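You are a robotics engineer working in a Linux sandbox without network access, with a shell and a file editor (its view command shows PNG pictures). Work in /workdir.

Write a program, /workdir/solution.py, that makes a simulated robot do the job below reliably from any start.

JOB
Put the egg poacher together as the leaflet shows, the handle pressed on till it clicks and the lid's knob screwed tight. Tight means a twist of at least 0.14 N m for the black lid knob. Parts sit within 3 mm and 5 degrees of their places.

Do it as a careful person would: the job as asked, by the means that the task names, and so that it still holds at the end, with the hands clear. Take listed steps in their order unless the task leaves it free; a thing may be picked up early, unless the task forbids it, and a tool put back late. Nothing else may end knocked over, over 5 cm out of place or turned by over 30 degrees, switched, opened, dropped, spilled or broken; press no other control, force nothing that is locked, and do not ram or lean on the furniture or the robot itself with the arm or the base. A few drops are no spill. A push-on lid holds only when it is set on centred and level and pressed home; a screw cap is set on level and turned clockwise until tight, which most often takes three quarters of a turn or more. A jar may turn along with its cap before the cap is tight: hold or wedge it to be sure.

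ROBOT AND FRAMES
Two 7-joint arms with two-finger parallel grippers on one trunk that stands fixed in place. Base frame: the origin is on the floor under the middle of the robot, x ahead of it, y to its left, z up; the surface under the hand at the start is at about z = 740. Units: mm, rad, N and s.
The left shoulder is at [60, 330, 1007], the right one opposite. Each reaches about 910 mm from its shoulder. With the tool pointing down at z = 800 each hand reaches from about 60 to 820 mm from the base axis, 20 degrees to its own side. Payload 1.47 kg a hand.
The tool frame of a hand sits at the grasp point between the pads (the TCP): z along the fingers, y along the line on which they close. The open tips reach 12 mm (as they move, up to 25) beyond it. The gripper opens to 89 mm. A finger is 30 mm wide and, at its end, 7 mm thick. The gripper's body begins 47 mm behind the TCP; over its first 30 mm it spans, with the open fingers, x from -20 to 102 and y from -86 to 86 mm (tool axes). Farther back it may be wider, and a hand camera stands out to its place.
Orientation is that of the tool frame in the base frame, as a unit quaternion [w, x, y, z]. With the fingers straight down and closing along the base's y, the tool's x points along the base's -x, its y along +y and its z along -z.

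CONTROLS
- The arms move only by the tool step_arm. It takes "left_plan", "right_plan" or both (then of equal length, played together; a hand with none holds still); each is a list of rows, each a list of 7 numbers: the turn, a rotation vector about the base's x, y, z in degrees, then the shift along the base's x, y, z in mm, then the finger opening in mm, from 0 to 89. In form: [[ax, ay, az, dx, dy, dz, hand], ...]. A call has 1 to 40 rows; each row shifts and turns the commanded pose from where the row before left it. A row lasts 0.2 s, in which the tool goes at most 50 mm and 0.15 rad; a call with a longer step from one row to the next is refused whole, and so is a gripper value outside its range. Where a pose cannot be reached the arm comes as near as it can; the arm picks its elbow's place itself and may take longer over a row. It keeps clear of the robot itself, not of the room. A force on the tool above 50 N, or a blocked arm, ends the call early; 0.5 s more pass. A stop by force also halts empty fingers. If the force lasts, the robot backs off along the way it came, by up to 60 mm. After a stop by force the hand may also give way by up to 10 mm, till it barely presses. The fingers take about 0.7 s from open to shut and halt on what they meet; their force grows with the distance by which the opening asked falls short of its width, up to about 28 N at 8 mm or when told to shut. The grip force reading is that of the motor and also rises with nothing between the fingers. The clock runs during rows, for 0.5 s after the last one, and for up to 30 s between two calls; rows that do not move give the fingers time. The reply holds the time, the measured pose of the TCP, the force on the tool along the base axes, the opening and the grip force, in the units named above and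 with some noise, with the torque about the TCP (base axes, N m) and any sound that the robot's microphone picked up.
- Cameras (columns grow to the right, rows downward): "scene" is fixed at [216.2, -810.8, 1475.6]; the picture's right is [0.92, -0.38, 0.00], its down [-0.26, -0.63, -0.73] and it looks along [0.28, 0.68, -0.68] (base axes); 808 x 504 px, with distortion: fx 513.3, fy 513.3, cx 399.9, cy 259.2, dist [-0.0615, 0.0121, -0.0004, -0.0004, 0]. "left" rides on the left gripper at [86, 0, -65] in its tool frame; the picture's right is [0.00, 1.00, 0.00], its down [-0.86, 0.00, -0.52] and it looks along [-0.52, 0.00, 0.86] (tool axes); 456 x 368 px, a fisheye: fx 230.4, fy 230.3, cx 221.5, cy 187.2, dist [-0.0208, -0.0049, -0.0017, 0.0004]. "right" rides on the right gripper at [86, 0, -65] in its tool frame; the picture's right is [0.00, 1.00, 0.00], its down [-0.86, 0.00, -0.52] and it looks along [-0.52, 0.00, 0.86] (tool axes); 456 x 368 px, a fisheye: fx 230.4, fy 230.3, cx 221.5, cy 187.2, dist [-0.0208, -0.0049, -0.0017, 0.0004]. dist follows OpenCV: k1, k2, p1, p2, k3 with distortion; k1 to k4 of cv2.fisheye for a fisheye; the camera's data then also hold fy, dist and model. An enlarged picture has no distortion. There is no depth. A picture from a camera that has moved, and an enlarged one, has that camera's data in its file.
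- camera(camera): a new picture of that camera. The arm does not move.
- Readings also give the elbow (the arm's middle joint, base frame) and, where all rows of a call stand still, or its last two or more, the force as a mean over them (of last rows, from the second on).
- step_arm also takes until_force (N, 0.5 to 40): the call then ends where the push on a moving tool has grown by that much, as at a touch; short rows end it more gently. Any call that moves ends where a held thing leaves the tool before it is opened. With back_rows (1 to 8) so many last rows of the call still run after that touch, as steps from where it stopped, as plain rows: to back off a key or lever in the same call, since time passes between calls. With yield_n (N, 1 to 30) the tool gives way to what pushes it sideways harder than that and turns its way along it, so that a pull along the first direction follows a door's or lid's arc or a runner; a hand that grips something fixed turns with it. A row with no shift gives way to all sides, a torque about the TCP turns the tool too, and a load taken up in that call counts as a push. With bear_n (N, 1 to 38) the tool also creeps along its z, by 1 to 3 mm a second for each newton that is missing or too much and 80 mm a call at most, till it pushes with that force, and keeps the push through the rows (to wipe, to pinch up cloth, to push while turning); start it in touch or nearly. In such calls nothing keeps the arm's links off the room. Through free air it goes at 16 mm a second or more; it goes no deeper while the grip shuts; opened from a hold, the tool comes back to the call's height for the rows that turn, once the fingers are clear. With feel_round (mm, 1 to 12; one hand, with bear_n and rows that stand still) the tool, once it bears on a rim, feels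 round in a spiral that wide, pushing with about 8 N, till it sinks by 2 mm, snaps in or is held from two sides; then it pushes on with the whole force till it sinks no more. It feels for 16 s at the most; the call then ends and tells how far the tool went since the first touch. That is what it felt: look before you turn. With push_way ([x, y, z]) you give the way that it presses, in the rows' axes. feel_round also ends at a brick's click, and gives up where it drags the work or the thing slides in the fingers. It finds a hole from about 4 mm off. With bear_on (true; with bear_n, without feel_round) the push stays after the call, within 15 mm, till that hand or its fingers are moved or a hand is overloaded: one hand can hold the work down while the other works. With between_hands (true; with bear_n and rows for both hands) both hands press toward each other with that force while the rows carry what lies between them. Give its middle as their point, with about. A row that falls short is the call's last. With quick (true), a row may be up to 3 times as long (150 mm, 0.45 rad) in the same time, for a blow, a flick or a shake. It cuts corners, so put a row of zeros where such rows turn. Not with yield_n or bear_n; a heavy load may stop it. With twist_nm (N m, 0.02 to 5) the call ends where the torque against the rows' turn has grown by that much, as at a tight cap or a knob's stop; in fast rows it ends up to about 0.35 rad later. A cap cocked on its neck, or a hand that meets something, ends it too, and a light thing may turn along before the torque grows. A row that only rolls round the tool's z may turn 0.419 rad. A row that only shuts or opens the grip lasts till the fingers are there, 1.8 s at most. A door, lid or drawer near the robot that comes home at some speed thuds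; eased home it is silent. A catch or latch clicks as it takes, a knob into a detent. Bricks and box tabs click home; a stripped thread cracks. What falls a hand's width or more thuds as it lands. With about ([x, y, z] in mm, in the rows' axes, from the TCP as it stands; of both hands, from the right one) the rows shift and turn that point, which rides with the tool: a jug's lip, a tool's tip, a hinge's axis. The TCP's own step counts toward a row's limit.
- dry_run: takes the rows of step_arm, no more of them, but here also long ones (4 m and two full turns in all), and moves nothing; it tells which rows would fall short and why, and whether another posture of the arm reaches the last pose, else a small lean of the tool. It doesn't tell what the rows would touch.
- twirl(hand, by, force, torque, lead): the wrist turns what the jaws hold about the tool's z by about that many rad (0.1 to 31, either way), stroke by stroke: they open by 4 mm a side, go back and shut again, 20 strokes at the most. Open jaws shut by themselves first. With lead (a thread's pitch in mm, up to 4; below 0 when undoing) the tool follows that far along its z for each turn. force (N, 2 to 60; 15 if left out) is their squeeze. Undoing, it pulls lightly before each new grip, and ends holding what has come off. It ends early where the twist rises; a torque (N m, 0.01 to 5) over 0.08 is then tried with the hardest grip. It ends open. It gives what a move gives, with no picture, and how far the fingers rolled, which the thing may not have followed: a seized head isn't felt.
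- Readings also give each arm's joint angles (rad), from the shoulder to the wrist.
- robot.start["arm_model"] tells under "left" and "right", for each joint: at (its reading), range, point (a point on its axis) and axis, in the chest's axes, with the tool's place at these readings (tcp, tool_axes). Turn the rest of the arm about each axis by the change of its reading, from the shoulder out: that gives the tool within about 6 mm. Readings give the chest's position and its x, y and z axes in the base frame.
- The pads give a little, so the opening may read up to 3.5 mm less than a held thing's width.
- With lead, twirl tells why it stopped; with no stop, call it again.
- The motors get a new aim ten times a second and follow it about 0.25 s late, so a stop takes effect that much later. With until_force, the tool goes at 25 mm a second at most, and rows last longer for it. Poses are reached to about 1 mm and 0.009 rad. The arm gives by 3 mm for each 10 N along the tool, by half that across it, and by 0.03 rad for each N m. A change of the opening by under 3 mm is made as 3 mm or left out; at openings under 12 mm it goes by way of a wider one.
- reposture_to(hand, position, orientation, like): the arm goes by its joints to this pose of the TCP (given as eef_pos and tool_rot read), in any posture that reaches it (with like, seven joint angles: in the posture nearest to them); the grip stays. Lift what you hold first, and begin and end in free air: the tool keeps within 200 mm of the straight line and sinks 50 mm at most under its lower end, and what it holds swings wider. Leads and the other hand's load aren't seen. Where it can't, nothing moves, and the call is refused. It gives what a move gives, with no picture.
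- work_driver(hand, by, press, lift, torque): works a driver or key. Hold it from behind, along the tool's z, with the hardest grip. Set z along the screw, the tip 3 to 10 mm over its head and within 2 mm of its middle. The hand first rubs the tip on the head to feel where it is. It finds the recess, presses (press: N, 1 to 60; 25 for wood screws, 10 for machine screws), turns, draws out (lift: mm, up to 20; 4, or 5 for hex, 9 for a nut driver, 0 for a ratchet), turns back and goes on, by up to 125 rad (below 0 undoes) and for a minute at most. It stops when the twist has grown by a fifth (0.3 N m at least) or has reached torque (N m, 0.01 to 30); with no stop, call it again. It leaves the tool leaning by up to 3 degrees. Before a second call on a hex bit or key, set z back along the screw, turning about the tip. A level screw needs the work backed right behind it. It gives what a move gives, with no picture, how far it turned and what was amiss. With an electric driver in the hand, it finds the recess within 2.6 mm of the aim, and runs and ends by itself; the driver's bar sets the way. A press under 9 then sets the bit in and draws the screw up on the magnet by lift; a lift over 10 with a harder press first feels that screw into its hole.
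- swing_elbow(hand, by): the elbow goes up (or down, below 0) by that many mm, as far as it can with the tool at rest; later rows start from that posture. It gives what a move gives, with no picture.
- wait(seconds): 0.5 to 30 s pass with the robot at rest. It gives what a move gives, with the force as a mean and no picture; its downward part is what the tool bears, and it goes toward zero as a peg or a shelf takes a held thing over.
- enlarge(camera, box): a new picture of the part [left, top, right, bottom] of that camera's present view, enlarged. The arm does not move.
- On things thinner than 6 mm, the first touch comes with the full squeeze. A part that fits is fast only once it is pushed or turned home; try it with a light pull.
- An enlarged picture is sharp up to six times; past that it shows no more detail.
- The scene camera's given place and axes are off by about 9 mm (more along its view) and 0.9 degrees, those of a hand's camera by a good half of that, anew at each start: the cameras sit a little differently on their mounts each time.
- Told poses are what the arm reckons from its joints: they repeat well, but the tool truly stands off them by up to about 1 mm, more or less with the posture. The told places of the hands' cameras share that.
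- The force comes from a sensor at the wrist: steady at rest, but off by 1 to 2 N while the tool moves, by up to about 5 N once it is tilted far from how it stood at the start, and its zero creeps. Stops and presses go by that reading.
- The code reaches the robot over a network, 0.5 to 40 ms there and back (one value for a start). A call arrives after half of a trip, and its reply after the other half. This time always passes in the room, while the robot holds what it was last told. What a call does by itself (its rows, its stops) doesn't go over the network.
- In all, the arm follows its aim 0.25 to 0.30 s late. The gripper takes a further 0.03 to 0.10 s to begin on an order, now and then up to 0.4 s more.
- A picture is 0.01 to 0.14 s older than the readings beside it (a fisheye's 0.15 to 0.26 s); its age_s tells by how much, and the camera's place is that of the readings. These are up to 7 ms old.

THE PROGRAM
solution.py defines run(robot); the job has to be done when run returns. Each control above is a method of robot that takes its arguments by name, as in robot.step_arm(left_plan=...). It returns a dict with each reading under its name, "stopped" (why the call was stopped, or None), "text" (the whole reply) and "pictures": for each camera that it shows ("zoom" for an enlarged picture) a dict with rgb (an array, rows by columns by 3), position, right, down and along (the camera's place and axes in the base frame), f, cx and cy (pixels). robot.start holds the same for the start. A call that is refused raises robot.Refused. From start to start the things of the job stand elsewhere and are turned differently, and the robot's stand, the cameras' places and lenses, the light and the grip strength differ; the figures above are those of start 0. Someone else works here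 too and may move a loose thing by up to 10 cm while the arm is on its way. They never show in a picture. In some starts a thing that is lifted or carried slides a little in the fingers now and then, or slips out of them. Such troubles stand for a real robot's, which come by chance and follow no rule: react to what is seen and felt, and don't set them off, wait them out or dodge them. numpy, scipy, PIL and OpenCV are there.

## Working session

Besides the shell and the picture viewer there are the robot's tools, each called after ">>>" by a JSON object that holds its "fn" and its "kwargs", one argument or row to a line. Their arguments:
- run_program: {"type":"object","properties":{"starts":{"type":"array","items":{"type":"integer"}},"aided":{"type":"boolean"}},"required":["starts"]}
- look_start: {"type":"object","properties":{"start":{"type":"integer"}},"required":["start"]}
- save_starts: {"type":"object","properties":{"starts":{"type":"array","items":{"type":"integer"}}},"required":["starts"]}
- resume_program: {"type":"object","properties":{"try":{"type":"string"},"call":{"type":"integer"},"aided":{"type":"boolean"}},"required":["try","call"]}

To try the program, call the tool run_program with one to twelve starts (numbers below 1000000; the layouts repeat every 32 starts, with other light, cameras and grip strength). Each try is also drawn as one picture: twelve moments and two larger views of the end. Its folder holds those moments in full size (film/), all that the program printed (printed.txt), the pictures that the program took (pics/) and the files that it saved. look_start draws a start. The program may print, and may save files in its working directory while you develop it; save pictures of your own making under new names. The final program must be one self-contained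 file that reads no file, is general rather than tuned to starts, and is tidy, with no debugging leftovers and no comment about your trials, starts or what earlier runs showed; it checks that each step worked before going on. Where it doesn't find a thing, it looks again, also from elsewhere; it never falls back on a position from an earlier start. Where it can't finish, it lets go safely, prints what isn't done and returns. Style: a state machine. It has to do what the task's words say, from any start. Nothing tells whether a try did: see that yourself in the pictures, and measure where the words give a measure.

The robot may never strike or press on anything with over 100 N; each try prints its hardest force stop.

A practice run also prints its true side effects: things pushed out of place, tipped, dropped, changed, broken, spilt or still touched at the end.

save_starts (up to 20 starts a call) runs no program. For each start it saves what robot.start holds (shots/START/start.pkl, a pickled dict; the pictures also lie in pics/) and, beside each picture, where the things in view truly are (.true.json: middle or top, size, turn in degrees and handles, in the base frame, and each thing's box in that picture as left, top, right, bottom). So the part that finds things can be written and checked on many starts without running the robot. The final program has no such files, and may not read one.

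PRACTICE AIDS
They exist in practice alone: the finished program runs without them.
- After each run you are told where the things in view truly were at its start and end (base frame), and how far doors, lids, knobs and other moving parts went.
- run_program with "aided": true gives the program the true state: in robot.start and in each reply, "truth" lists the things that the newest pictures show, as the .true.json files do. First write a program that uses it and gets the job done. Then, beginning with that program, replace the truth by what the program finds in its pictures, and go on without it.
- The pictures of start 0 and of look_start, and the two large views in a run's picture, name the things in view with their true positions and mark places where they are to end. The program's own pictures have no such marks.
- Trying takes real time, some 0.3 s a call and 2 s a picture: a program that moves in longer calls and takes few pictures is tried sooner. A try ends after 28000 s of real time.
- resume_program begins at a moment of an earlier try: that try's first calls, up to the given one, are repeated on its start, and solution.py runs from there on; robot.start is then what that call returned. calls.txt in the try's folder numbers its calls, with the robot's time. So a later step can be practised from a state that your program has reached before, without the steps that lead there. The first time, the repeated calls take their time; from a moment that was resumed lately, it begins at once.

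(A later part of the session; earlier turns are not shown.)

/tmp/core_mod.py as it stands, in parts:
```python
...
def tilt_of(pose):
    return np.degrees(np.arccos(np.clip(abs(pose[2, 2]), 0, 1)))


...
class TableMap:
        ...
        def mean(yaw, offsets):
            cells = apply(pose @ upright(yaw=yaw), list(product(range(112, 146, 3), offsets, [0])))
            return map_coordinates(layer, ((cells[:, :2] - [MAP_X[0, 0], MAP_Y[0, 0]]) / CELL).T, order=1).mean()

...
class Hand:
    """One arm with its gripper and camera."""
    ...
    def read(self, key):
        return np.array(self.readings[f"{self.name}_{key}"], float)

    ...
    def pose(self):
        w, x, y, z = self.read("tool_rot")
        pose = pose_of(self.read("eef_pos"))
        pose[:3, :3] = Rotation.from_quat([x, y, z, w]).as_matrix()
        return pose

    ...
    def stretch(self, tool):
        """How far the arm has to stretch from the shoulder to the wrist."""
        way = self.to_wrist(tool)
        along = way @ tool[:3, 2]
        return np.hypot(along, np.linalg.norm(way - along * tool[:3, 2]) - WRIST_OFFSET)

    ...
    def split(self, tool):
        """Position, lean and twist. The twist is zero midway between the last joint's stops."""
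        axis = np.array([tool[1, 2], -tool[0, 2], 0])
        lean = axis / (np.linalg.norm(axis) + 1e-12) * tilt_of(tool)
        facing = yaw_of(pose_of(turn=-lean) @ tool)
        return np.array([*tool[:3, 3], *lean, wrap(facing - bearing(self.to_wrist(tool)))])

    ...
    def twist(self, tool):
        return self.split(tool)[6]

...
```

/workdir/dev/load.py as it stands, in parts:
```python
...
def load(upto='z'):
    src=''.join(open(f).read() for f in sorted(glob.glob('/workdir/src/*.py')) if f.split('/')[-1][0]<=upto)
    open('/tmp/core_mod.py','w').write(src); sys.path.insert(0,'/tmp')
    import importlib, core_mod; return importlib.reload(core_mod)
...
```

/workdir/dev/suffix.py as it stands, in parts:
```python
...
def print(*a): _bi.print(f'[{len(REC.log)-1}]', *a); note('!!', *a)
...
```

>>> {"fn": "run_program", "kwargs": {
  "starts": [67,68,69,70,71,72,73,74,75,76,77,78],
  "aided": true
}}

```text
start 67: the program ran to its end; ended at 637 s after 367 calls; force stops 0; side effects: none; picture: runs/028_start67/film.png
truly, at the start (base frame, mm): steel poaching pan middle [580.0, -62.0, 772.0], turned -50.0 degrees; cup rack middle [448.0, -264.0, 756.0], turned -100.0 degrees; black poaching cup middle [653.0, 136.0, 761.0], turned -16.0 degrees; black poaching cup middle [635.0, 299.0, 761.0], turned -118.0 degrees; black poaching cup middle [698.0, 419.0, 761.0], turned -49.0 degrees; black poaching cup middle [512.0, 476.0, 761.0], turned -112.0 degrees; glass poacher lid middle [446.0, 274.0, 766.0], turned -4.0 degrees; black lid knob middle [745.0, -267.0, 754.0], turned 35.0 degrees; clip-on pan handle middle [524.0, -469.0, 749.0], turned -159.0 degrees
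truly, at the end (base frame, mm): steel poaching pan middle [582.0, -63.0, 772.0], turned -49.0 degrees; cup rack middle [568.0, -45.0, 797.0], turned -49.0 degrees; black poaching cup middle [621.0, -49.0, 781.0], turned -4.0 degrees; black poaching cup middle [572.0, 8.0, 781.0], turned 86.0 degrees; black poaching cup middle [562.0, -99.0, 781.0], turned -94.0 degrees; black poaching cup middle [515.0, -41.0, 781.0], turned 176.0 degrees; glass poacher lid middle [568.0, -45.0, 823.0], turned -23.0 degrees; black lid knob middle [568.0, -45.0, 853.0], turned 78.0 degrees; clip-on pan handle middle [697.0, -196.0, 799.0], turned -50.0 degrees
[367] The egg poacher is put together.
[367] end; cpu 25

start 68: the program ran to its end; ended at 729 s after 421 calls; force stops 0; side effects: none; picture: runs/028_start68/film.png
truly, at the start (base frame, mm): steel poaching pan middle [596.0, -47.0, 772.0], turned -48.0 degrees; cup rack middle [669.0, -316.0, 756.0], turned -96.0 degrees; black poaching cup middle [737.0, -10.0, 761.0], turned -9.0 degrees; black poaching cup middle [680.0, 217.0, 761.0], turned 12.0 degrees; black poaching cup middle [637.0, 495.0, 761.0], turned 55.0 degrees; black poaching cup middle [518.0, 408.0, 761.0], turned -3.0 degrees; glass poacher lid middle [483.0, 233.0, 766.0], turned -98.0 degrees; black lid knob middle [792.0, -149.0, 754.0], turned 65.0 degrees; clip-on pan handle middle [433.0, -504.0, 749.0], turned 154.0 degrees
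truly, at the end (base frame, mm): steel poaching pan middle [597.0, -47.0, 772.0], turned -47.0 degrees; cup rack middle [581.0, -30.0, 797.0], turned -47.0 degrees; black poaching cup middle [528.0, -30.0, 781.0], turned 178.0 degrees; black poaching cup middle [635.0, -33.0, 781.0], turned -2.0 degrees; black poaching cup middle [582.0, 24.0, 781.0], turned 88.0 degrees; black poaching cup middle [580.0, -85.0, 781.0], turned -92.0 degrees; glass poacher lid middle [582.0, -29.0, 823.0], turned -120.0 degrees; black lid knob middle [582.0, -29.0, 853.0], turned -15.0 degrees; clip-on pan handle middle [716.0, -176.0, 799.0], turned -47.0 degrees
[233] SEAT_CUP: the cup is not where it was expected
[241] STAND_UP: the cup is not where it was expected
[421] The egg poacher is put together.
[421] end; cpu 30

start 69: the program ran to its end; ended at 581 s after 340 calls; force stops 0; side effects: none; picture: runs/028_start69/film.png
truly, at the start (base frame, mm): steel poaching pan middle [605.0, -49.0, 772.0], turned -50.0 degrees; cup rack middle [578.0, -283.0, 756.0], turned -90.0 degrees; black poaching cup middle [733.0, 182.0, 761.0], turned 159.0 degrees; black poaching cup middle [735.0, 308.0, 761.0], turned 96.0 degrees; black poaching cup middle [762.0, 453.0, 761.0], turned 56.0 degrees; black poaching cup middle [324.0, 277.0, 761.0], turned -22.0 degrees; glass poacher lid middle [559.0, 224.0, 766.0], turned -86.0 degrees; black lid knob middle [733.0, -322.0, 754.0], turned -176.0 degrees; clip-on pan handle middle [491.0, -538.0, 749.0], turned -53.0 degrees
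truly, at the end (base frame, mm): steel poaching pan middle [606.0, -48.0, 772.0], turned -49.0 degrees; cup rack middle [590.0, -31.0, 797.0], turned -49.0 degrees; black poaching cup middle [538.0, -27.0, 781.0], turned 176.0 degrees; black poaching cup middle [594.0, 23.0, 781.0], turned 86.0 degrees; black poaching cup middle [645.0, -35.0, 781.0], turned -4.0 degrees; black poaching cup middle [586.0, -85.0, 781.0], turned -94.0 degrees; glass poacher lid middle [590.0, -30.0, 823.0], turned -113.0 degrees; black lid knob middle [590.0, -30.0, 853.0], turned -141.0 degrees; clip-on pan handle middle [721.0, -181.0, 799.0], turned -49.0 degrees
[340] The egg poacher is put together.
[340] end; cpu 23

start 70: the program ran to its end; ended at 574 s after 341 calls; force stops 0; side effects: none; picture: runs/028_start70/film.png
truly, at the start (base frame, mm): steel poaching pan middle [596.0, -47.0, 772.0], turned -48.0 degrees; cup rack middle [437.0, -198.0, 756.0], turned -57.0 degrees; black poaching cup middle [700.0, 179.0, 761.0], turned -85.0 degrees; black poaching cup middle [672.0, 295.0, 761.0], turned 112.0 degrees; black poaching cup middle [801.0, 394.0, 761.0], turned -15.0 degrees; black poaching cup middle [623.0, 407.0, 761.0], turned 36.0 degrees; glass poacher lid middle [494.0, 221.0, 766.0], turned -97.0 degrees; black lid knob middle [700.0, -253.0, 754.0], turned 48.0 degrees; clip-on pan handle middle [450.0, -418.0, 749.0], turned 179.0 degrees
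truly, at the end (base frame, mm): steel poaching pan middle [598.0, -45.0, 772.0], turned -49.0 degrees; cup rack middle [583.0, -27.0, 797.0], turned -49.0 degrees; black poaching cup middle [529.0, -25.0, 781.0], turned 176.0 degrees; black poaching cup middle [587.0, 25.0, 781.0], turned 86.0 degrees; black poaching cup middle [580.0, -82.0, 781.0], turned -94.0 degrees; black poaching cup middle [636.0, -31.0, 781.0], turned -3.0 degrees; glass poacher lid middle [583.0, -29.0, 823.0], turned -117.0 degrees; black lid knob middle [583.0, -29.0, 853.0], turned 60.0 degrees; clip-on pan handle middle [713.0, -177.0, 799.0], turned -49.0 degrees
[341] The egg poacher is put together.
[341] end; cpu 23

start 71: the program ran to its end; ended at 716 s after 425 calls; force stops 0; side effects: none; picture: runs/028_start71/film.png
truly, at the start (base frame, mm): steel poaching pan middle [596.0, -97.0, 772.0], turned -48.0 degrees; cup rack middle [475.0, -300.0, 756.0], turned -55.0 degrees; black poaching cup middle [711.0, 5.0, 761.0], turned -13.0 degrees; black poaching cup middle [797.0, 220.0, 761.0], turned 27.0 degrees; black poaching cup middle [695.0, 395.0, 761.0], turned -81.0 degrees; black poaching cup middle [487.0, 411.0, 761.0], turned -58.0 degrees; glass poacher lid middle [539.0, 181.0, 766.0], turned -103.0 degrees; black lid knob middle [769.0, -382.0, 754.0], turned 40.0 degrees; clip-on pan handle middle [678.0, -477.0, 749.0], turned -72.0 degrees
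truly, at the end (base frame, mm): steel poaching pan middle [596.0, -96.0, 772.0], turned -47.0 degrees; cup rack middle [580.0, -79.0, 797.0], turned -47.0 degrees; black poaching cup middle [576.0, -133.0, 781.0], turned -93.0 degrees; black poaching cup middle [635.0, -81.0, 781.0], turned -1.0 degrees; black poaching cup middle [583.0, -26.0, 781.0], turned 86.0 degrees; black poaching cup middle [525.0, -78.0, 781.0], turned 176.0 degrees; glass poacher lid middle [580.0, -78.0, 823.0], turned -123.0 degrees; black lid knob middle [580.0, -78.0, 853.0], turned 80.0 degrees; clip-on pan handle middle [715.0, -225.0, 799.0], turned -47.0 degrees
[137] SEAT_CUP: the cup is not where it was expected
[143] STAND_UP: the cup is not where it was expected
[425] The egg poacher is put together.
[425] end; cpu 31

start 72: the program ran to its end; ended at 635 s after 380 calls; force stops 0; side effects: none; picture: runs/028_start72/film.png
truly, at the start (base frame, mm): steel poaching pan middle [594.0, -59.0, 772.0], turned -48.0 degrees; cup rack middle [574.0, -243.0, 756.0], turned -42.0 degrees; black poaching cup middle [728.0, 132.0, 761.0], turned -31.0 degrees; black poaching cup middle [703.0, 297.0, 761.0], turned -16.0 degrees; black poaching cup middle [818.0, 366.0, 761.0], turned -176.0 degrees; black poaching cup middle [466.0, 389.0, 761.0], turned 142.0 degrees; glass poacher lid middle [536.0, 215.0, 766.0], turned -88.0 degrees; black lid knob middle [852.0, -270.0, 754.0], turned -53.0 degrees; clip-on pan handle middle [574.0, -430.0, 749.0], turned -13.0 degrees
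truly, at the end (base frame, mm): steel poaching pan middle [594.0, -57.0, 772.0], turned -47.0 degrees; cup rack middle [578.0, -40.0, 797.0], turned -46.0 degrees; black poaching cup middle [633.0, -41.0, 781.0], turned -2.0 degrees; black poaching cup middle [577.0, -94.0, 781.0], turned -92.0 degrees; black poaching cup middle [524.0, -39.0, 781.0], turned 178.0 degrees; black poaching cup middle [580.0, 14.0, 781.0], turned 88.0 degrees; glass poacher lid middle [579.0, -39.0, 823.0], turned -108.0 degrees; black lid knob middle [579.0, -39.0, 853.0], turned -105.0 degrees; clip-on pan handle middle [714.0, -184.0, 799.0], turned -47.0 degrees
[380] The egg poacher is put together.
[380] end; cpu 24

start 73: the program ran to its end; ended at 513 s after 311 calls; force stops 0; side effects: none; picture: runs/028_start73/film.png
truly, at the start (base frame, mm): steel poaching pan middle [661.0, -107.0, 772.0], turned -51.0 degrees; cup rack middle [562.0, -305.0, 756.0], turned -87.0 degrees; black poaching cup middle [765.0, 84.0, 761.0], turned -55.0 degrees; black poaching cup middle [854.0, 218.0, 761.0], turned 95.0 degrees; black poaching cup middle [737.0, 413.0, 761.0], turned -49.0 degrees; black poaching cup middle [539.0, 389.0, 761.0], turned 41.0 degrees; glass poacher lid middle [598.0, 181.0, 766.0], turned -81.0 degrees; black lid knob middle [739.0, -441.0, 754.0], turned 81.0 degrees; clip-on pan handle middle [561.0, -514.0, 749.0], turned -13.0 degrees
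truly, at the end (base frame, mm): steel poaching pan middle [661.0, -107.0, 772.0], turned -51.0 degrees; cup rack middle [562.0, -305.0, 756.0], turned -87.0 degrees; black poaching cup middle [765.0, 84.0, 761.0], turned -55.0 degrees; black poaching cup middle [854.0, 218.0, 761.0], turned 95.0 degrees; black poaching cup middle [737.0, 413.0, 761.0], turned -49.0 degrees; black poaching cup middle [539.0, 389.0, 761.0], turned 41.0 degrees; glass poacher lid middle [598.0, 181.0, 766.0], turned -81.0 degrees; black lid knob middle [739.0, -441.0, 754.0], turned 81.0 degrees; clip-on pan handle middle [770.0, -243.0, 800.0], turned -51.0 degrees
[99] PRESS_HANDLE: the left hand did not get to its goal
[105] SURVEY: stopped in row 6 (left hand): the arm was blocked (forearm on something outside); the commanded pose is now the measured one
[142] PRESS_HANDLE: the left hand did not get to its goal
[182] PRESS_HANDLE: the left hand did not get to its goal
[188] SURVEY: stopped in row 6 (left hand): the arm was blocked (forearm on something outside); the commanded pose is now the measured one
[224] PRESS_HANDLE: the left hand did not get to its goal
[264] PRESS_HANDLE: the left hand did not get to its goal
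[270] SURVEY: stopped in row 6 (left hand): the arm was blocked (forearm on something outside); the commanded pose is now the measured one
[307] PRESS_HANDLE: the left hand did not get to its goal
[311] Not done: the handle has not clicked; the rack is not in; 4 of the cups are not in; the lid is not on; the knob is not on; the knob is not tight
[311] end; cpu 41

start 74: the program ran to its end; ended at 674 s after 401 calls; force stops 0; side effects: none; picture: runs/028_start74/film.png
truly, at the start (base frame, mm): steel poaching pan middle [553.0, -157.0, 772.0], turned -157.0 degrees; cup rack middle [527.0, -426.0, 756.0], turned -2.0 degrees; black poaching cup middle [782.0, -128.0, 761.0], turned -98.0 degrees; black poaching cup middle [781.0, 173.0, 761.0], turned 157.0 degrees; black poaching cup middle [747.0, 363.0, 761.0], turned 31.0 degrees; black poaching cup middle [450.0, 366.0, 761.0], turned -5.0 degrees; glass poacher lid middle [559.0, 139.0, 766.0], turned -63.0 degrees; black lid knob middle [689.0, -384.0, 754.0], turned 48.0 degrees; clip-on pan handle middle [544.0, -620.0, 749.0], turned -10.0 degrees
truly, at the end (base frame, mm): steel poaching pan middle [555.0, -157.0, 772.0], turned -157.0 degrees; cup rack middle [577.0, -147.0, 797.0], turned 23.0 degrees; black poaching cup middle [626.0, -169.0, 781.0], turned -22.0 degrees; black poaching cup middle [557.0, -197.0, 781.0], turned -112.0 degrees; black poaching cup middle [527.0, -127.0, 781.0], turned 157.0 degrees; black poaching cup middle [598.0, -98.0, 781.0], turned 68.0 degrees; glass poacher lid middle [578.0, -147.0, 823.0], turned -103.0 degrees; black lid knob middle [578.0, -147.0, 853.0], turned 68.0 degrees; clip-on pan handle middle [394.0, -224.0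, 799.0], turned -157.0 degrees
[401] The egg poacher is put together.
[401] end; cpu 30

start 75: the program ran to its end; ended at 569 s after 335 calls; force stops 0; side effects: none; picture: runs/028_start75/film.png
truly, at the start (base frame, mm): steel poaching pan middle [642.0, 41.0, 772.0], turned -46.0 degrees; cup rack middle [501.0, -171.0, 756.0], turned -89.0 degrees; black poaching cup middle [765.0, 217.0, 761.0], turned -15.0 degrees; black poaching cup middle [756.0, 396.0, 761.0], turned -84.0 degrees; black poaching cup middle [723.0, 542.0, 761.0], turned 150.0 degrees; black poaching cup middle [497.0, 561.0, 761.0], turned -145.0 degrees; glass poacher lid middle [585.0, 322.0, 766.0], turned -98.0 degrees; black lid knob middle [690.0, -230.0, 754.0], turned -11.0 degrees; clip-on pan handle middle [774.0, -421.0, 749.0], turned -46.0 degrees
truly, at the end (base frame, mm): steel poaching pan middle [643.0, 43.0, 772.0], turned -45.0 degrees; cup rack middle [628.0, 59.0, 797.0], turned -45.0 degrees; black poaching cup middle [680.0, 59.0, 781.0], turned -1.0 degrees; black poaching cup middle [626.0, 5.0, 781.0], turned -90.0 degrees; black poaching cup middle [627.0, 113.0, 781.0], turned 90.0 degrees; black poaching cup middle [574.0, 59.0, 781.0], turned 180.0 degrees; glass poacher lid middle [628.0, 60.0, 823.0], turned -112.0 degrees; black lid knob middle [628.0, 60.0, 853.0], turned 6.0 degrees; clip-on pan handle middle [766.0, -82.0, 799.0], turned -45.0 degrees
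[335] The egg poacher is put together.
[335] end; cpu 21

start 76: the program ran to its end; ended at 680 s after 390 calls; force stops 0; side effects: none; picture: runs/028_start76/film.png
truly, at the start (base frame, mm): steel poaching pan middle [600.0, 29.0, 772.0], turned 180.0 degrees; cup rack middle [453.0, -224.0, 756.0], turned 63.0 degrees; black poaching cup middle [801.0, 267.0, 761.0], turned 60.0 degrees; black poaching cup middle [877.0, 414.0, 761.0], turned 116.0 degrees; black poaching cup middle [720.0, 443.0, 761.0], turned 10.0 degrees; black poaching cup middle [551.0, 454.0, 761.0], turned 125.0 degrees; glass poacher lid middle [597.0, 258.0, 766.0], turned -93.0 degrees; black lid knob middle [750.0, -264.0, 754.0], turned -1.0 degrees; clip-on pan handle middle [676.0, -443.0, 749.0], turned 26.0 degrees
truly, at the end (base frame, mm): steel poaching pan middle [604.0, 30.0, 772.0], turned -180.0 degrees; cup rack middle [626.0, 30.0, 797.0], turned 90.0 degrees; black poaching cup middle [587.0, 67.0, 781.0], turned 135.0 degrees; black poaching cup middle [664.0, -8.0, 781.0], turned -45.0 degrees; black poaching cup middle [589.0, -8.0, 781.0], turned -135.0 degrees; black poaching cup middle [664.0, 68.0, 781.0], turned 45.0 degrees; glass poacher lid middle [628.0, 31.0, 823.0], turned -127.0 degrees; black lid knob middle [628.0, 31.0, 853.0], turned 25.0 degrees; clip-on pan handle middle [428.0, 29.0, 799.0], turned -180.0 degrees
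[390] The egg poacher is put together.
[390] end; cpu 32

start 77: the program ran to its end; ended at 30 s after 31 calls; force stops 0; side effects: none; picture: runs/028_start77/film.png
truly, at the start (base frame, mm): steel poaching pan middle [655.0, -1.0, 772.0], turned -51.0 degrees; cup rack middle [527.0, -182.0, 756.0], turned -82.0 degrees; black poaching cup middle [763.0, 219.0, 761.0], turned 168.0 degrees; black poaching cup middle [757.0, 338.0, 761.0], turned -2.0 degrees; black poaching cup middle [692.0, 512.0, 761.0], turned -40.0 degrees; black poaching cup middle [588.0, 558.0, 761.0], turned 91.0 degrees; glass poacher lid middle [578.0, 283.0, 766.0], turned -77.0 degrees; black lid knob middle [657.0, -462.0, 754.0], turned -177.0 degrees; clip-on pan handle middle [841.0, -278.0, 749.0], turned -146.0 degrees
truly, at the end (base frame, mm): steel poaching pan middle [655.0, -1.0, 772.0], turned -51.0 degrees; cup rack middle [527.0, -182.0, 756.0], turned -82.0 degrees; black poaching cup middle [763.0, 219.0, 761.0], turned 168.0 degrees; black poaching cup middle [757.0, 338.0, 761.0], turned -2.0 degrees; black poaching cup middle [692.0, 512.0, 761.0], turned -40.0 degrees; black poaching cup middle [588.0, 558.0, 761.0], turned 91.0 degrees; glass poacher lid middle [578.0, 283.0, 766.0], turned -77.0 degrees; black lid knob middle [657.0, -462.0, 754.0], turned -177.0 degrees; clip-on pan handle middle [841.0, -278.0, 749.0], turned -146.0 degrees
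[7] SURVEY: row 1 steps farther than a row can; nothing moved
[11] SURVEY: row 1 steps farther than a row can; nothing moved
[15] SURVEY: row 1 steps farther than a row can; nothing moved
[19] SURVEY: row 1 steps farther than a row can; nothing moved
[23] SURVEY: row 1 steps farther than a row can; nothing moved
[27] SURVEY: row 1 steps farther than a row can; nothing moved
[31] Not done: the handle is not on its lug; the handle has not clicked; the rack is not in; 4 of the cups are not in; the lid is not on; the knob is not on; the knob is not tight
[31] end; cpu 0

start 78: the program ran to its end; ended at 695 s after 417 calls; force stops 0; side effects: none; picture: runs/028_start78/film.png
truly, at the start (base frame, mm): steel poaching pan middle [596.0, 53.0, 772.0], turned -48.0 degrees; cup rack middle [573.0, -141.0, 756.0], turned -43.0 degrees; black poaching cup middle [682.0, 145.0, 761.0], turned -12.0 degrees; black poaching cup middle [739.0, 435.0, 761.0], turned 28.0 degrees; black poaching cup middle [643.0, 556.0, 761.0], turned 55.0 degrees; black poaching cup middle [527.0, 563.0, 761.0], turned 153.0 degrees; glass poacher lid middle [535.0, 311.0, 766.0], turned -92.0 degrees; black lid knob middle [763.0, -164.0, 754.0], turned -73.0 degrees; clip-on pan handle middle [700.0, -409.0, 749.0], turned -70.0 degrees
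truly, at the end (base frame, mm): steel poaching pan middle [599.0, 52.0, 772.0], turned -48.0 degrees; cup rack middle [583.0, 69.0, 797.0], turned -48.0 degrees; black poaching cup middle [638.0, 65.0, 781.0], turned -2.0 degrees; black poaching cup middle [586.0, 124.0, 781.0], turned 86.0 degrees; black poaching cup middle [582.0, 14.0, 781.0], turned -93.0 degrees; black poaching cup middle [529.0, 72.0, 781.0], turned 175.0 degrees; glass poacher lid middle [584.0, 68.0, 823.0], turned -110.0 degrees; black lid knob middle [584.0, 68.0, 853.0], turned -58.0 degrees; clip-on pan handle middle [716.0, -79.0, 799.0], turned -48.0 degrees
[252] SEAT_CUP: the cup is not where it was expected
[258] STAND_UP: the cup is not where it was expected
[417] The egg poacher is put together.
[417] end; cpu 30
```

```bash
cd /workdir; sed -n 1,70p runs/028_start73/notes.txt | cut -c1-260; echo; cat runs/028_start77/notes.txt | head -20; cat dev/load.py
```

```text
[0] == SURVEY
[28] tilted []
[28] map [[1102, -740], [235, -740], [235, 577], [1102, 577]] leaflet (array([878., -98.]), -6) [('pan', 658, -85), ('lid', 602, 182), ('handle', 637, -527), ('cup', 742, 415), ('cup', 540, 390), ('cup', 862, 220), ('cup', 775, 82), ('knob', 755, -440)]
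[28] == CALIBRATE
[41] calibrated on lid 0.88 [-0.76  3.47 15.79] [-0.35 -0.    0.16]
[59] calibrated on lid 0.94 [ 3.22 -0.6  10.41] [-0.12 -0.35  0.17]
[59] tilted []
[59] map [[240, -728], [240, 570], [1090, 570], [1090, -728]] leaflet (array([ 862., -102.]), -6) [('pan', 648, -88), ('lid', 598, 182), ('rack', 562, -305), ('handle', 630, -524), ('cup', 738, 410), ('cup', 540, 390), ('cup', 852, 218), ('cup', 765, 82), ('kn
[59] == HOOK_HANDLE
[63]   fit#0 inspect handle q 0.96 n 245 moved [-0.6 -1.8  0. ] [ 0.   0.  -1.3] err [0.2 0.8 0. ] yaw -0.3
[63] handle direct 0.9 right f0 p0 a0 s0 -> [ 728. -190.] yaw -52
[66]   fit#1 measure_pan pan q 0.97 n 216 moved [ 0.4 -1.   0. ] [0.  0.  0.6] err [0.6 0.3 0. ] yaw -0.4
[70]   fit#2 confirm handle q 0.88 n 180 moved [ 0.2 -0.5  0. ] [0. 0. 0.] err [0.3 0.3 0. ] yaw -0.3
[75]   fit#3 measure_load handle q 1.00 n 34 moved [ 0.5 -0.2 -0.1] [ 0.  0. -0.] err [0.8 0.  0.2] yaw -0.3
[79]   fit#4 measure_lug pan q 0.66 n 196 moved [-0.8 -0.1  0. ] [0. 0. 0.] err [-0.   0.8  0. ] yaw -0.3
[81]   fit#5 measure_load handle q 1.00 n 34 moved [-1.2  0.4  0.2] [0. 0. 0.] err [ 0.1 -0.5 -0.1] yaw 0.2
[86] touch True [-0.2  0.1  1.4]
[89] == PRESS_HANDLE
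[91]   fit#6 measure_pan pan q 0.98 n 302 moved [1.2 0.8 0. ] [0. 0. 0.] err [1.4 0.4 0. ] yaw -0.3
[91] press [('left', 73, 0), ('right', 27, 0)]
[97]     left hand out of reach, approached as far as the arm can row 3 (row 3: joint 1 at its end (1 is at the shoulder); short by 14.0 mm and 0.017 rad)
[99]     left hand out of reach, approached as far as the arm can row 1 (row 1: joint 1 at its end (1 is at the shoulder); short by 13.0 mm and 0.017 rad)
[99] !! PRESS_HANDLE: the left hand did not get to its goal
[99] == RECOVER
[101] == SURVEY
[105]    stop stopped in row 6 (left hand): the arm was blocked (forearm on something outside); the commanded pose is now the measured one
[105] !! SURVEY: stopped in row 6 (left hand): the arm was blocked (forearm on something outside); the commanded pose is now the measured one
[105] == RECOVER
[107] == SURVEY
[132] tilted []
[132] map [[240, -740], [240, 570], [1090, 570], [1090, -740]] leaflet (array([ 862., -102.]), -6) [('pan', 648, -88), ('lid', 598, 182), ('rack', 562, -305), ('cup', 738, 412), ('cup', 540, 390), ('cup', 852, 218), ('cup', 765, 85), ('knob', 740, -440)]
[132] == PRESS_HANDLE
[134]   fit#7 measure_pan pan q 0.97 n 265 moved [ 1.3 -0.8  0. ] [ 0.   0.  -1.3] err [ 1.3 -0.3  0. ] yaw -0.3
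[134] press [('left', 73, 0), ('right', 27, 0)]
[140]     left hand out of reach, approached as far as the arm can row 3 (row 3: joint 1 at its end (1 is at the shoulder); short by 16.0 mm and 0.035 rad)
[142]     left hand out of reach, approached as far as the arm can row 1 (row 1: joint 1 at its end (1 is at the shoulder); short by 15.0 mm and 0.017 rad)
[142] !! PRESS_HANDLE: the left hand did not get to its goal
[142] == RECOVER
[144] == SURVEY
[172] tilted []
[172] map [[240, -728], [240, 570], [1092, 570], [1092, -728]] leaflet (array([ 862., -102.]), -6) [('pan', 648, -88), ('lid', 598, 182), ('rack', 562, -305), ('cup', 738, 412), ('cup', 540, 390), ('cup', 852, 218), ('cup', 765, 82), ('knob', 740, -440)]
[172] == PRESS_HANDLE
[174]   fit#8 measure_pan pan q 0.97 n 275 moved [ 1.2 -0.5  0. ] [ 0.   0.  -0.3] err [1.5 0.  0. ] yaw -0.3
[174] press [('left', 73, 0), ('right', 27, 0)]
[180]     left hand out of reach, approached as far as the arm can row 3 (row 3: joint 1 at its end (1 is at the shoulder); short by 14.0 mm and 0.017 rad)
[182]     left hand out of reach, approached as far as the arm can row 1 (row 1: joint 1 at its end (1 is at the shoulder); short by 13.0 mm and 0.017 rad)
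[182] !! PRESS_HANDLE: the left hand did not get to its goal
[182] == RECOVER
[184] == SURVEY
[188]    stop stopped in row 6 (left hand): the arm was blocked (forearm on something outside); the commanded pose is now the measured one
[188] !! SURVEY: stopped in row 6 (left hand): the arm was blocked (forearm on something outside); the commanded pose is now the measured one
[188] == RECOVER
[190] == SURVEY
[214] tilted []
[214] map [[1089, -743], [237, -741], [240, 571], [1093, 569]] leaflet (array([ 862., -102.]), -6) [('pan', 648, -88), ('lid', 598, 182), ('rack', 562, -305), ('cup', 738, 412), ('cup', 540, 390), ('cup', 852, 218), ('cup', 765, 85), ('knob', 740, -440)]
[214] == PRESS_HANDLE
[216]   fit#9 measure_pan pan q 0.98 n 267 moved [ 1.1 -0.6  0. ] [ 0.   0.  -1.3] err [1.4 0.  0. ] yaw -0.3
[216] press [('left', 73, 0), ('right', 27, 0)]
[222]     left hand out of reach, approached as far as the arm can row 3 (row 3: joint 1 at its end (1 is at the shoulder); short by 16.0 mm and 0.035 rad)
[224]     left hand out of reach, approached as far as the arm can row 1 (row 1: joint 1 at its end (1 is at the shoulder); short by 14.0 mm and 0.017 rad)
[224] !! PRESS_HANDLE: the left hand did not get to its goal
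[224] == RECOVER
[226] == SURVEY
[253] tilted []
[253] map [[240, -730], [240, 570], [1090, 570], [1090, -730]] leaflet (array([ 862., -102.]), -6) [('pan', 648, -88), ('lid', 598, 182), ('rack', 562, -305), ('cup', 540, 390), ('cup', 738, 412), ('cup', 852, 218), ('cup', 765, 82), ('knob', 740, -440)]
[253] == PRESS_HANDLE
[255]   fit#10 measure_pan pan q 0.96 n 273 moved [ 1.1 -0.3  0. ] [ 0.   0.  -0.3] err [1.6 0.2 0. ] yaw -0.3
[255] press [('left', 73, 0), ('right', 27, 0)]
[262]     left hand out of reach, approached as far as the arm can row 3 (row 3: joint 1 at its end (1 is at the shoulder); short by 14.0 mm and 0.017 rad)
[264]     left hand out of reach, approached as far as the arm can row 1 (row 1: joint 1 at its end (1 is at the shoulder); short by 13.0 mm and 0.017 rad)

[0] == SURVEY
[5]     left hand out of reach, approached as far as the arm can row 10 (row 10: joint 7 at its end (1 is at the shoulder); short by 3.0 mm and 0.14 rad)
[7] !! SURVEY: row 1 steps farther than a row can; nothing moved
[7] == RECOVER
[7] == SURVEY
[9]     left hand out of reach, approached as far as the arm can row 2 (row 2: joint 7 at its end (1 is at the shoulder); short by 2.0 mm and 0.122 rad)
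[11] !! SURVEY: row 1 steps farther than a row can; nothing moved
[11] == RECOVER
[11] == SURVEY
[13]     left hand out of reach, approached as far as the arm can row 2 (row 2: joint 7 at its end (1 is at the shoulder); short by 4.0 mm and 0.14 rad)
[15] !! SURVEY: row 1 steps farther than a row can; nothing moved
[15] == RECOVER
[15] == SURVEY
[17]     left hand out of reach, approached as far as the arm can row 2 (row 2: joint 7 at its end (1 is at the shoulder); short by 3.0 mm and 0.14 rad)
[19] !! SURVEY: row 1 steps farther than a row can; nothing moved
[19] == RECOVER
[19] == SURVEY
[21]     left hand out of reach, approached as far as the arm can row 2 (row 2: joint 7 at its end (1 is at the shoulder); short by 2.0 mm and 0.14 rad)
[23] !! SURVEY: row 1 steps farther than a row can; nothing moved
[23] == RECOVER
import glob,types,sys
def load(upto='z'):
    src=''.join(open(f).read() for f in sorted(glob.glob('/workdir/src/*.py')) if f.split('/')[-1][0]<=upto)
    open('/tmp/core_mod.py','w').write(src); sys.path.insert(0,'/tmp')
    import importlib, core_mod; return importlib.reload(core_mod)
import pickle,cv2,numpy as np
def readlog(run):
    log=pickle.load(open(f'/workdir/runs/{run}/log.pkl','rb'))
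    for _,_,r in log:
        for p in (r.get('pictures') or {}).values(): p['rgb']=cv2.imdecode(p['rgb'],1)
    return log
def views(C,log,cams=None):
    """list of (call, hand, View, truth)"""
    from scipy.spatial.transform import Rotation
    cams=cams or {h:C.Camera() for h in('left','right')}; out=[]; rd=None
    for i,(name,k,r) in enumerate(log):
        if 'left_eef_pos' in r: rd=r
        for key,p in (r.get('pictures') or {}).items():
            h=k.get('camera',key)
            if h=='scene': continue
            q=rd[h+'_tool_rot']; T=C.pose_of(rd[h+'_eef_pos']); T[:3,:3]=Rotation.from_quat([*q[1:],q[0]]).as_matrix()
            v=C.View(p,cams[h],T,rd[h+'_opening']); v.rgb=p['rgb']; v.call=i; v.hand=h; v.truth=r.get('truth'); out.append(v)
    return out
def tile(ims,cols,path='/tmp/m.png',scale=1):
    ims=[cv2.resize(i,None,fx=scale,fy=scale,interpolation=cv2.INTER_AREA) if scale!=1 else i for i in ims]
    h=max(i.shape[0] for i in ims); w=max(i.shape[1] for i in ims); M=np.zeros((h*-(-len(ims)//cols),w*cols,3),np.uint8)
    for k,i in enumerate(ims): M[k//cols*h:k//cols*h+i.shape[0],k%cols*w:k%cols*w+i.shape[1]]=i
    cv2.imwrite(path,M)
def mapimg(M,z=10): return (np.dstack([M.layer(z),M.layer(z,1),M.layer(z)])[::-1,::-1]*255).astype(np.uint8)
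def draw(C,v,items=(),reach=.8,label=''):
    im=(255*(v.rgb[...,::-1]/255)**.75).astype(np.uint8).copy()
    cs=cv2.findContours(v.clear,cv2.RETR_LIST,cv2.CHAIN_APPROX_NONE)[0]; cv2.drawContours(im,cs,-1,(255,128,0),1)
    for solids,pose in items:
        e=C.Edges(v,solids,pose,reach); off,found=e.peaks(); ok=found&(abs(off)<.35+.8/e.scale)
        for p,o in zip(e.pixels,ok): cv2.circle(im,(int(round(p[0]*8)),int(round(p[1]*8))),8,(0,255,255) if o else (0,0,255),-1,cv2.LINE_AA,3)
    im=im[::-1,::-1].copy(); cv2.putText(im,f'{v.call} {v.hand} {label}',(3,14),0,.5,(255,255,0),1); return im
```

```bash
cd /workdir/dev; cat > t_log.py <<'EOF'
import sys,pickle,numpy as np
from load import *
C=load()
np.set_printoptions(precision=2,suppress=True,linewidth=220)
log=pickle.load(open(f'/workdir/runs/{sys.argv[1]}/log.pkl','rb'))
a,b=int(sys.argv[2]),int(sys.argv[3]); hn=sys.argv[4]
for i in range(a,b):
    n,k,r=log[i]
    if 'refused' in r: print(i,n,'REFUSED',r['refused'],np.round(k.get(hn+'_plan',[[0]])[0],1)); continue
    if hn+'_eef_pos' not in r: print(i,n); continue
    class R: start=None
    h=C.Hand(R,hn,r)
    print(i,n,{kk:(len(v) if isinstance(v,list) else v) for kk,v in k.items()},h.pose[:3,3].round(),'tw',round(h.twist(h.pose)),'tilt',round(C.tilt_of(h.pose)),'q',np.degrees(h.read('joint angles')).round(),'elb',h.read('elbow').round(), 'str',round(h.stretch(h.pose)),[k for k in r if 'reach' in k][:1] and 'SHORT', r.get('stopped') or '')
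EOF
python3 t_log.py 028_start73 89 108 left; echo; python3 t_log.py 028_start77 0 12 left; python3 - <<'EOF'
import pickle,numpy as np
log=pickle.load(open('/workdir/runs/028_start77/log.pkl','rb'))
for h in ('left','right'):
  m=log[0][2]['arm_model'][h]
  print([np.degrees(j['range']).round().tolist() for j in m['joints']] if 'joints' in m else m)
EOF
```

```text
89 step_arm {'right_plan': 3} [ 471.  370. 1030.] tw 0 tilt 0 q [ 132.   17. -142.  120.   11.   74.   -9.] elb [  55.  276. 1300.] str 432 [] 
90 step_arm {'right_plan': 9} [ 471.  370. 1030.] tw 0 tilt 0 q [ 132.   17. -142.  120.   11.   74.   -9.] elb [  55.  276. 1300.] str 432 [] 
91 camera
92 step_arm {'left_plan': 1} [ 471.  370. 1030.] tw 0 tilt 0 q [ 132.   17. -142.  120.   11.   74.   -9.] elb [  55.  276. 1300.] str 432 [] 
93 step_arm {'right_plan': 1} [ 471.  370. 1030.] tw 0 tilt 0 q [ 132.   17. -142.  120.   11.   74.   -9.] elb [  55.  276. 1300.] str 432 [] 
94 step_arm {'right_plan': 13} [ 471.  370. 1030.] tw 0 tilt 0 q [ 132.   17. -142.  120.   11.   74.   -9.] elb [  55.  276. 1300.] str 432 [] 
95 step_arm {'left_plan': 12} [583.  43. 895.] tw 57 tilt 0 q [ 168.  -41. -124.   89.  -36.   69.   78.] elb [ 280.  334. 1208.] str 537 [] 
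96 swing_elbow {'hand': 'left', 'by': 100} [582.  42. 895.] tw 57 tilt 0 q [ 175.  -35. -136.   90.  -26.   65.   73.] elb [ 263.  310. 1224.] str 538 SHORT 
97 step_arm {'left_plan': 6} [609. -33. 863.] tw 70 tilt 0 q [175. -74. -96.  67. -72.  91.  99.] elb [ 347.  300. 1082.] str 592 SHORT 
98 swing_elbow {'hand': 'left', 'by': 100} [610. -32. 863.] tw 70 tilt 0 q [175. -74. -96.  67. -72.  91.  99.] elb [ 346.  300. 1082.] str 593 SHORT 
99 step_arm {'left_plan': 3} [610. -33. 862.] tw 71 tilt 0 q [175. -78. -90.  67. -79.  94. 100.] elb [ 350.  302. 1066.] str 591 SHORT 
100 step_arm {'left_plan': 1} [610. -33. 862.] tw 71 tilt 0 q [175. -78. -90.  67. -79.  94. 100.] elb [ 350.  303. 1066.] str 591 [] 
101 step_arm {'right_plan': 1} [610. -33. 862.] tw 71 tilt 0 q [175. -78. -90.  67. -79.  94. 100.] elb [ 350.  303. 1066.] str 591 [] 
102 swing_elbow {'hand': 'left', 'by': 100} [610. -33. 862.] tw 71 tilt 0 q [175. -78. -91.  67. -78.  94. 100.] elb [ 350.  302. 1069.] str 591 SHORT 
103 step_arm {'left_plan': 12} [536. 206. 971.] tw -28 tilt 1 q [129. -76. -68. 106. -70. 106.  18.] elb [ 274.  517. 1095.] str 464 [] 
104 swing_elbow {'hand': 'left', 'by': 100} [537. 207. 971.] tw -27 tilt 0 q [122. -52. -81. 107. -52.  86.   9.] elb [ 224.  496. 1192.] str 466 [] 
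105 step_arm {'left_plan': 10} [ 508.  297. 1014.] tw -65 tilt 0 q [106. -58. -69. 111. -52.  95. -25.] elb [ 172.  546. 1179.] str 451 [] stopped in row 6 (left hand): the arm was blocked (forearm on something outside); the commanded pose is now the measured one
106 step_arm {'left_plan': 1} [ 508.  296. 1014.] tw -65 tilt 1 q [106. -58. -69. 111. -52.  95. -24.] elb [ 172.  545. 1179.] str 451 [] 
107 step_arm {'right_plan': 1} [ 508.  296. 1014.] tw -65 tilt 1 q [106. -58. -69. 111. -52.  95. -24.] elb [ 172.  545. 1179.] str 451 [] 

0 start {} [ 432.  347. 1075.] tw 177 tilt 0 q [  62.  -35.  -47.  118.  -25.   87. -158.] elb [  29.  472. 1267.] str 432 [] 
1 step_arm {'right_plan': 12} [ 432.  347. 1075.] tw 177 tilt 0 q [  62.  -35.  -47.  118.  -25.   87. -158.] elb [  29.  472. 1267.] str 432 [] 
2 step_arm {'right_plan': 12} [ 432.  347. 1075.] tw 177 tilt 0 q [  62.  -35.  -47.  118.  -25.   87. -158.] elb [  29.  472. 1267.] str 432 [] 
3 step_arm {'right_plan': 4} [ 432.  347. 1075.] tw 177 tilt 0 q [  62.  -35.  -47.  118.  -25.   87. -158.] elb [  29.  472. 1267.] str 433 [] 
4 swing_elbow {'hand': 'left', 'by': 100} [ 432.  346. 1075.] tw 177 tilt 0 q [  34.  -24.  -30.  120.  -12.   82. -171.] elb [   9.  396. 1293.] str 432 SHORT 
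5 step_arm {'left_plan': 12} [ 456.  344. 1077.] tw 117 tilt 0 q [ 140.  -99.  -26.  105.  -79.  154. -175.] elb [ 300.  506. 1009.] str 451 SHORT 
6 swing_elbow {'hand': 'left', 'by': 100} [ 456.  343. 1077.] tw 117 tilt 0 q [ 140.  -99.  -26.  105.  -79.  154. -175.] elb [ 300.  506. 1009.] str 450 SHORT 
7 step_arm REFUSED row 1 steps farther than a row can; nothing moved [ -0.1   0.1 -34.5  14.1  -2.7  -0.4  89. ]
8 swing_elbow {'hand': 'left', 'by': 100} [ 456.  343. 1077.] tw 117 tilt 0 q [ 140.  -99.  -26.  105.  -79.  154. -175.] elb [ 300.  506. 1009.] str 450 SHORT 
9 step_arm {'left_plan': 12} [ 456.  344. 1076.] tw 117 tilt 0 q [ 141. -100.  -25.  105.  -80.  156. -175.] elb [ 304.  501. 1006.] str 451 SHORT 
10 swing_elbow {'hand': 'left', 'by': 100} [ 456.  344. 1076.] tw 117 tilt 0 q [ 141.  -99.  -25.  105.  -80.  156. -175.] elb [ 304.  501. 1006.] str 450 SHORT 
11 step_arm REFUSED row 1 steps farther than a row can; nothing moved [  0.    0.1 -94.1  15.6   7.4 -16.4  89. ]
{'at': [1.08612, -0.61628, -0.82886, 2.06595, -0.44, 1.52681, -2.76163], 'range': [[-3.05433, 3.05433], [-2.02458, 2.05949], [-3.05433, 3.05433], [-0.05236, 3.15905], [-3.05433, 3.05433], [-1.65806, 3.10669], [-3.05433, 3.05433]], 'point': [[60.0, 330.0, 0.0], [60.0, 330.0, 0.0], [-18.9, 479.8, 239.1], [28.8, 472.3, 259.6], [361.8, 375.0, 314.5], [361.8, 375.0, 314.5], [432.3, 346.8, 217.5]], 'axis': [[0.0, 0.0, -1.0], [0.8848, 0.4659, 0.0], [0.2693, -0.5114, -0.816], [0.3177, 0.8471, -0.426], [-0.9279, 0.3702, 0.0441], [0.3706, 0.9288, -0.0006], [0.0003, 0.0005, 1.0]], 'slides': [False, False, False, False, False, False, False], 'tcp': [432.3, 346.7, 67.7], 'tool_axes': [[-1.0, -0.0003, 0.0003], [-0.0003, 1.0, -0.0005], [-0.0003, -0.0005, -1.0]]}
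{'at': [0.78557, -0.27175, -0.12584, 1.97851, -0.03456, 1.43344, -2.47226], 'range': [[-3.05433, 3.05433], [-2.02458, 2.05949], [-3.05433, 3.05433], [-0.05236, 3.15905], [-3.05433, 3.05433], [-1.65806, 3.10669], [-3.05433, 3.05433]], 'point': [[60.0, -330.0, 0.0], [60.0, -330.0, 0.0], [4.4, -385.6, 282.3], [44.5, -354.8, 296.2], [320.6, -139.8, 325.8], [320.6, -139.8, 325.8], [380.2, -92.8, 228.8]], 'axis': [[0.0, 0.0, 1.0], [-0.7072, 0.707, 0.0], [-0.1897, -0.1898, 0.9633], [-0.6162, 0.7869, 0.0337], [0.777, 0.6143, -0.1376], [-0.6203, 0.7844, -0.0006], [-0.0002, -0.0009, -1.0]], 'slides': [False, False, False, False, False, False, False], 'tcp': [380.2, -92.9, 79.0], 'tool_axes': [[-1.0, 0.0002, 0.0002], [0.0002, 1.0, -0.0009], [-0.0002, -0.0009, -1.0]]}
```

```bash
cd /workdir/dev; cat > t_q.py <<'EOF'
import sys,pickle,glob,numpy as np
np.set_printoptions(precision=2,suppress=True,linewidth=220)
for d in sorted(glob.glob('/workdir/runs/'+sys.argv[1])):
    log=pickle.load(open(d+'/log.pkl','rb'))
    s=d.split('/')[-1]+' '
    for h,sg in(('left',1),('right',-1)):
        R=[r for _,_,r in log if h+'_joint angles' in r]
        q=np.degrees([r[h+'_joint angles'] for r in R]); e=np.array([r[h+'_elbow'] for r in R])
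        far=abs(q[:,1])>30
        short=sum(1 for n,k,r in log if n=='step_arm' and any('reach' in kk and h in kk for kk in r))
        sw=sum(1 for n,k,r in log if n=='swing_elbow' and k['hand']==h)
        s+=f"| {h} q1 {q[:,0].min():.0f}..{q[:,0].max():.0f} q2 {q[:,1].min():.0f}..{q[:,1].max():.0f} q3 {q[:,2].min():.0f}..{q[:,2].max():.0f} other {(q[far,1]<0).mean():.2f} ey {(e[:,1]*sg).max():.0f} ez {e[:,2].min():.0f} short {short} sw {sw} "
    print(s)
EOF
python3 t_q.py '028*'; python3 t_q.py '022*'
```

```text
028_start67 | left q1 -13..66 q2 -40..52 q3 -42..34 other 0.01 ey 440 ez 1146 short 0 sw 3 | right q1 1..83 q2 -43..58 q3 -52..20 other 0.08 ey 466 ez 1118 short 0 sw 2 
028_start68 | left q1 -3..58 q2 -32..53 q3 -42..13 other 0.02 ey 435 ez 1143 short 0 sw 1 | right q1 -19..83 q2 -24..59 q3 -52..31 other 0.00 ey 422 ez 1113 short 0 sw 1 
028_start69 | left q1 -9..63 q2 -23..61 q3 -40..10 other 0.00 ey 387 ez 1106 short 0 sw 0 | right q1 -5..83 q2 -21..56 q3 -50..30 other 0.00 ey 405 ez 1130 short 0 sw 1 
028_start70 | left q1 -1..63 q2 -30..66 q3 -40..12 other 0.00 ey 428 ez 1078 short 0 sw 1 | right q1 -7..59 q2 -40..50 q3 -32..35 other 0.02 ey 470 ez 1154 short 0 sw 2 
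028_start71 | left q1 -6..51 q2 -22..55 q3 -40..18 other 0.00 ey 387 ez 1130 short 0 sw 0 | right q1 -3..83 q2 -33..67 q3 -50..24 other 0.02 ey 422 ez 1074 short 0 sw 2 
028_start72 | left q1 -43..48 q2 -36..58 q3 -32..33 other 0.07 ey 371 ez 1120 short 0 sw 0 | right q1 -3..108 q2 -14..62 q3 -59..27 other 0.00 ey 351 ez 1100 short 0 sw 1 
028_start73 | left q1 90..176 q2 -79..17 q3 -152..-63 other 1.00 ey 553 ez 1065 short 12 sw 38 | right q1 -3..81 q2 -31..61 q3 -69..13 other 0.02 ey 454 ez 1106 short 0 sw 3 
028_start74 | left q1 -22..64 q2 -23..59 q3 -39..37 other 0.00 ey 410 ez 1117 short 0 sw 2 | right q1 -14..74 q2 -26..56 q3 -59..11 other 0.00 ey 420 ez 1126 short 0 sw 2 
028_start75 | left q1 -12..61 q2 -31..64 q3 -56..5 other 0.05 ey 444 ez 1094 short 0 sw 2 | right q1 -2..46 q2 -21..62 q3 -22..29 other 0.00 ey 359 ez 1102 short 0 sw 0 
028_start76 | left q1 -18..81 q2 -29..69 q3 -59..24 other 0.00 ey 405 ez 1068 short 0 sw 1 | right q1 -20..61 q2 -41..61 q3 -48..46 other 0.02 ey 477 ez 1107 short 0 sw 1 
028_start77 | left q1 34..141 q2 -100..-24 q3 -47..-25 other 1.00 ey 506 ez 1006 short 7 sw 14 | right q1 5..45 q2 -20..-13 q3 -9..-7 other nan ey 359 ez 1300 short 0 sw 0 
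028_start78 | left q1 2..78 q2 -48..59 q3 -60..28 other 0.05 ey 530 ez 1117 short 0 sw 3 | right q1 -17..33 q2 -14..60 q3 -24..24 other 0.00 ey 359 ez 1109 short 0 sw 0 
022_start11 | left q1 -35..54 q2 -19..62 q3 -35..14 other 0.00 ey 401 ez 1101 short 0 sw 0 | right q1 0..55 q2 -20..63 q3 -46..16 other 0.00 ey 399 ez 1098 short 0 sw 0 
022_start13 | left q1 -16..69 q2 -32..67 q3 -54..8 other 0.05 ey 455 ez 1072 short 0 sw 4 | right q1 -29..41 q2 -18..68 q3 -19..55 other 0.00 ey 406 ez 1075 short 0 sw 1 
022_start2 | left q1 -6..61 q2 -24..64 q3 -53..21 other 0.00 ey 428 ez 1087 short 0 sw 1 | right q1 -9..83 q2 -37..58 q3 -56..-3 other 0.02 ey 467 ez 1119 short 0 sw 3 
022_start44 | left q1 -19..87 q2 -32..70 q3 -65..35 other 0.06 ey 454 ez 1062 short 0 sw 3 | right q1 -3..60 q2 -40..59 q3 -39..31 other 0.02 ey 470 ez 1115 short 0 sw 1 
022_start45 | left q1 -53..45 q2 -16..65 q3 -23..43 other 0.00 ey 460 ez 1083 short 0 sw 2 | right q1 -13..40 q2 -18..62 q3 -17..42 other 0.00 ey 376 ez 1102 short 0 sw 0 
022_start46 | left q1 -175..-84 q2 -62..36 q3 63..174 other 0.84 ey 487 ez 1106 short 0 sw 31 | right q1 -6..41 q2 -19..59 q3 -19..15 other 0.00 ey 353 ez 1110 short 0 sw 0 
022_start47 | left q1 -8..100 q2 -38..62 q3 -59..11 other 0.02 ey 493 ez 1097 short 0 sw 3 | right q1 -4..52 q2 -26..61 q3 -33..31 other 0.00 ey 377 ez 1107 short 0 sw 0 
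022_start64 | left q1 -20..49 q2 -24..53 q3 -40..30 other 0.00 ey 407 ez 1144 short 0 sw 1 | right q1 -7..83 q2 -27..56 q3 -48..37 other 0.00 ey 435 ez 1126 short 0 sw 1 
022_start65 | left q1 3..63 q2 -28..59 q3 -66..5 other 0.00 ey 448 ez 1121 short 0 sw 3 | right q1 -5..55 q2 -21..54 q3 -32..25 other 0.00 ey 373 ez 1138 short 0 sw 0 
022_start66 | left q1 -13..55 q2 -23..65 q3 -39..22 other 0.00 ey 386 ez 1085 short 0 sw 0 | right q1 -9..83 q2 -28..58 q3 -49..33 other 0.00 ey 440 ez 1120 short 0 sw 3 /workdir/dev/t_q.py:12: RuntimeWarning: Mean of empty slice.
  s+=f"| {h} q1 {q[:,0].min():.0f}..{q[:,0].max():.0f} q2 {q[:,1].min():.0f}..{q[:,1].max():.0f} q3 {q[:,2].min():.0f}..{q[:,2].max():.0f} other {(q[far,1]<0).mean():.2f} ey {(e[:,1]*sg).max():.0f} ez {e[:,2].min():.0f} short {short} sw {sw} "
numpy/_core/_methods.py:144: RuntimeWarning: invalid value encountered in scalar divide
  ret = ret.dtype.type(ret / rcount)
```

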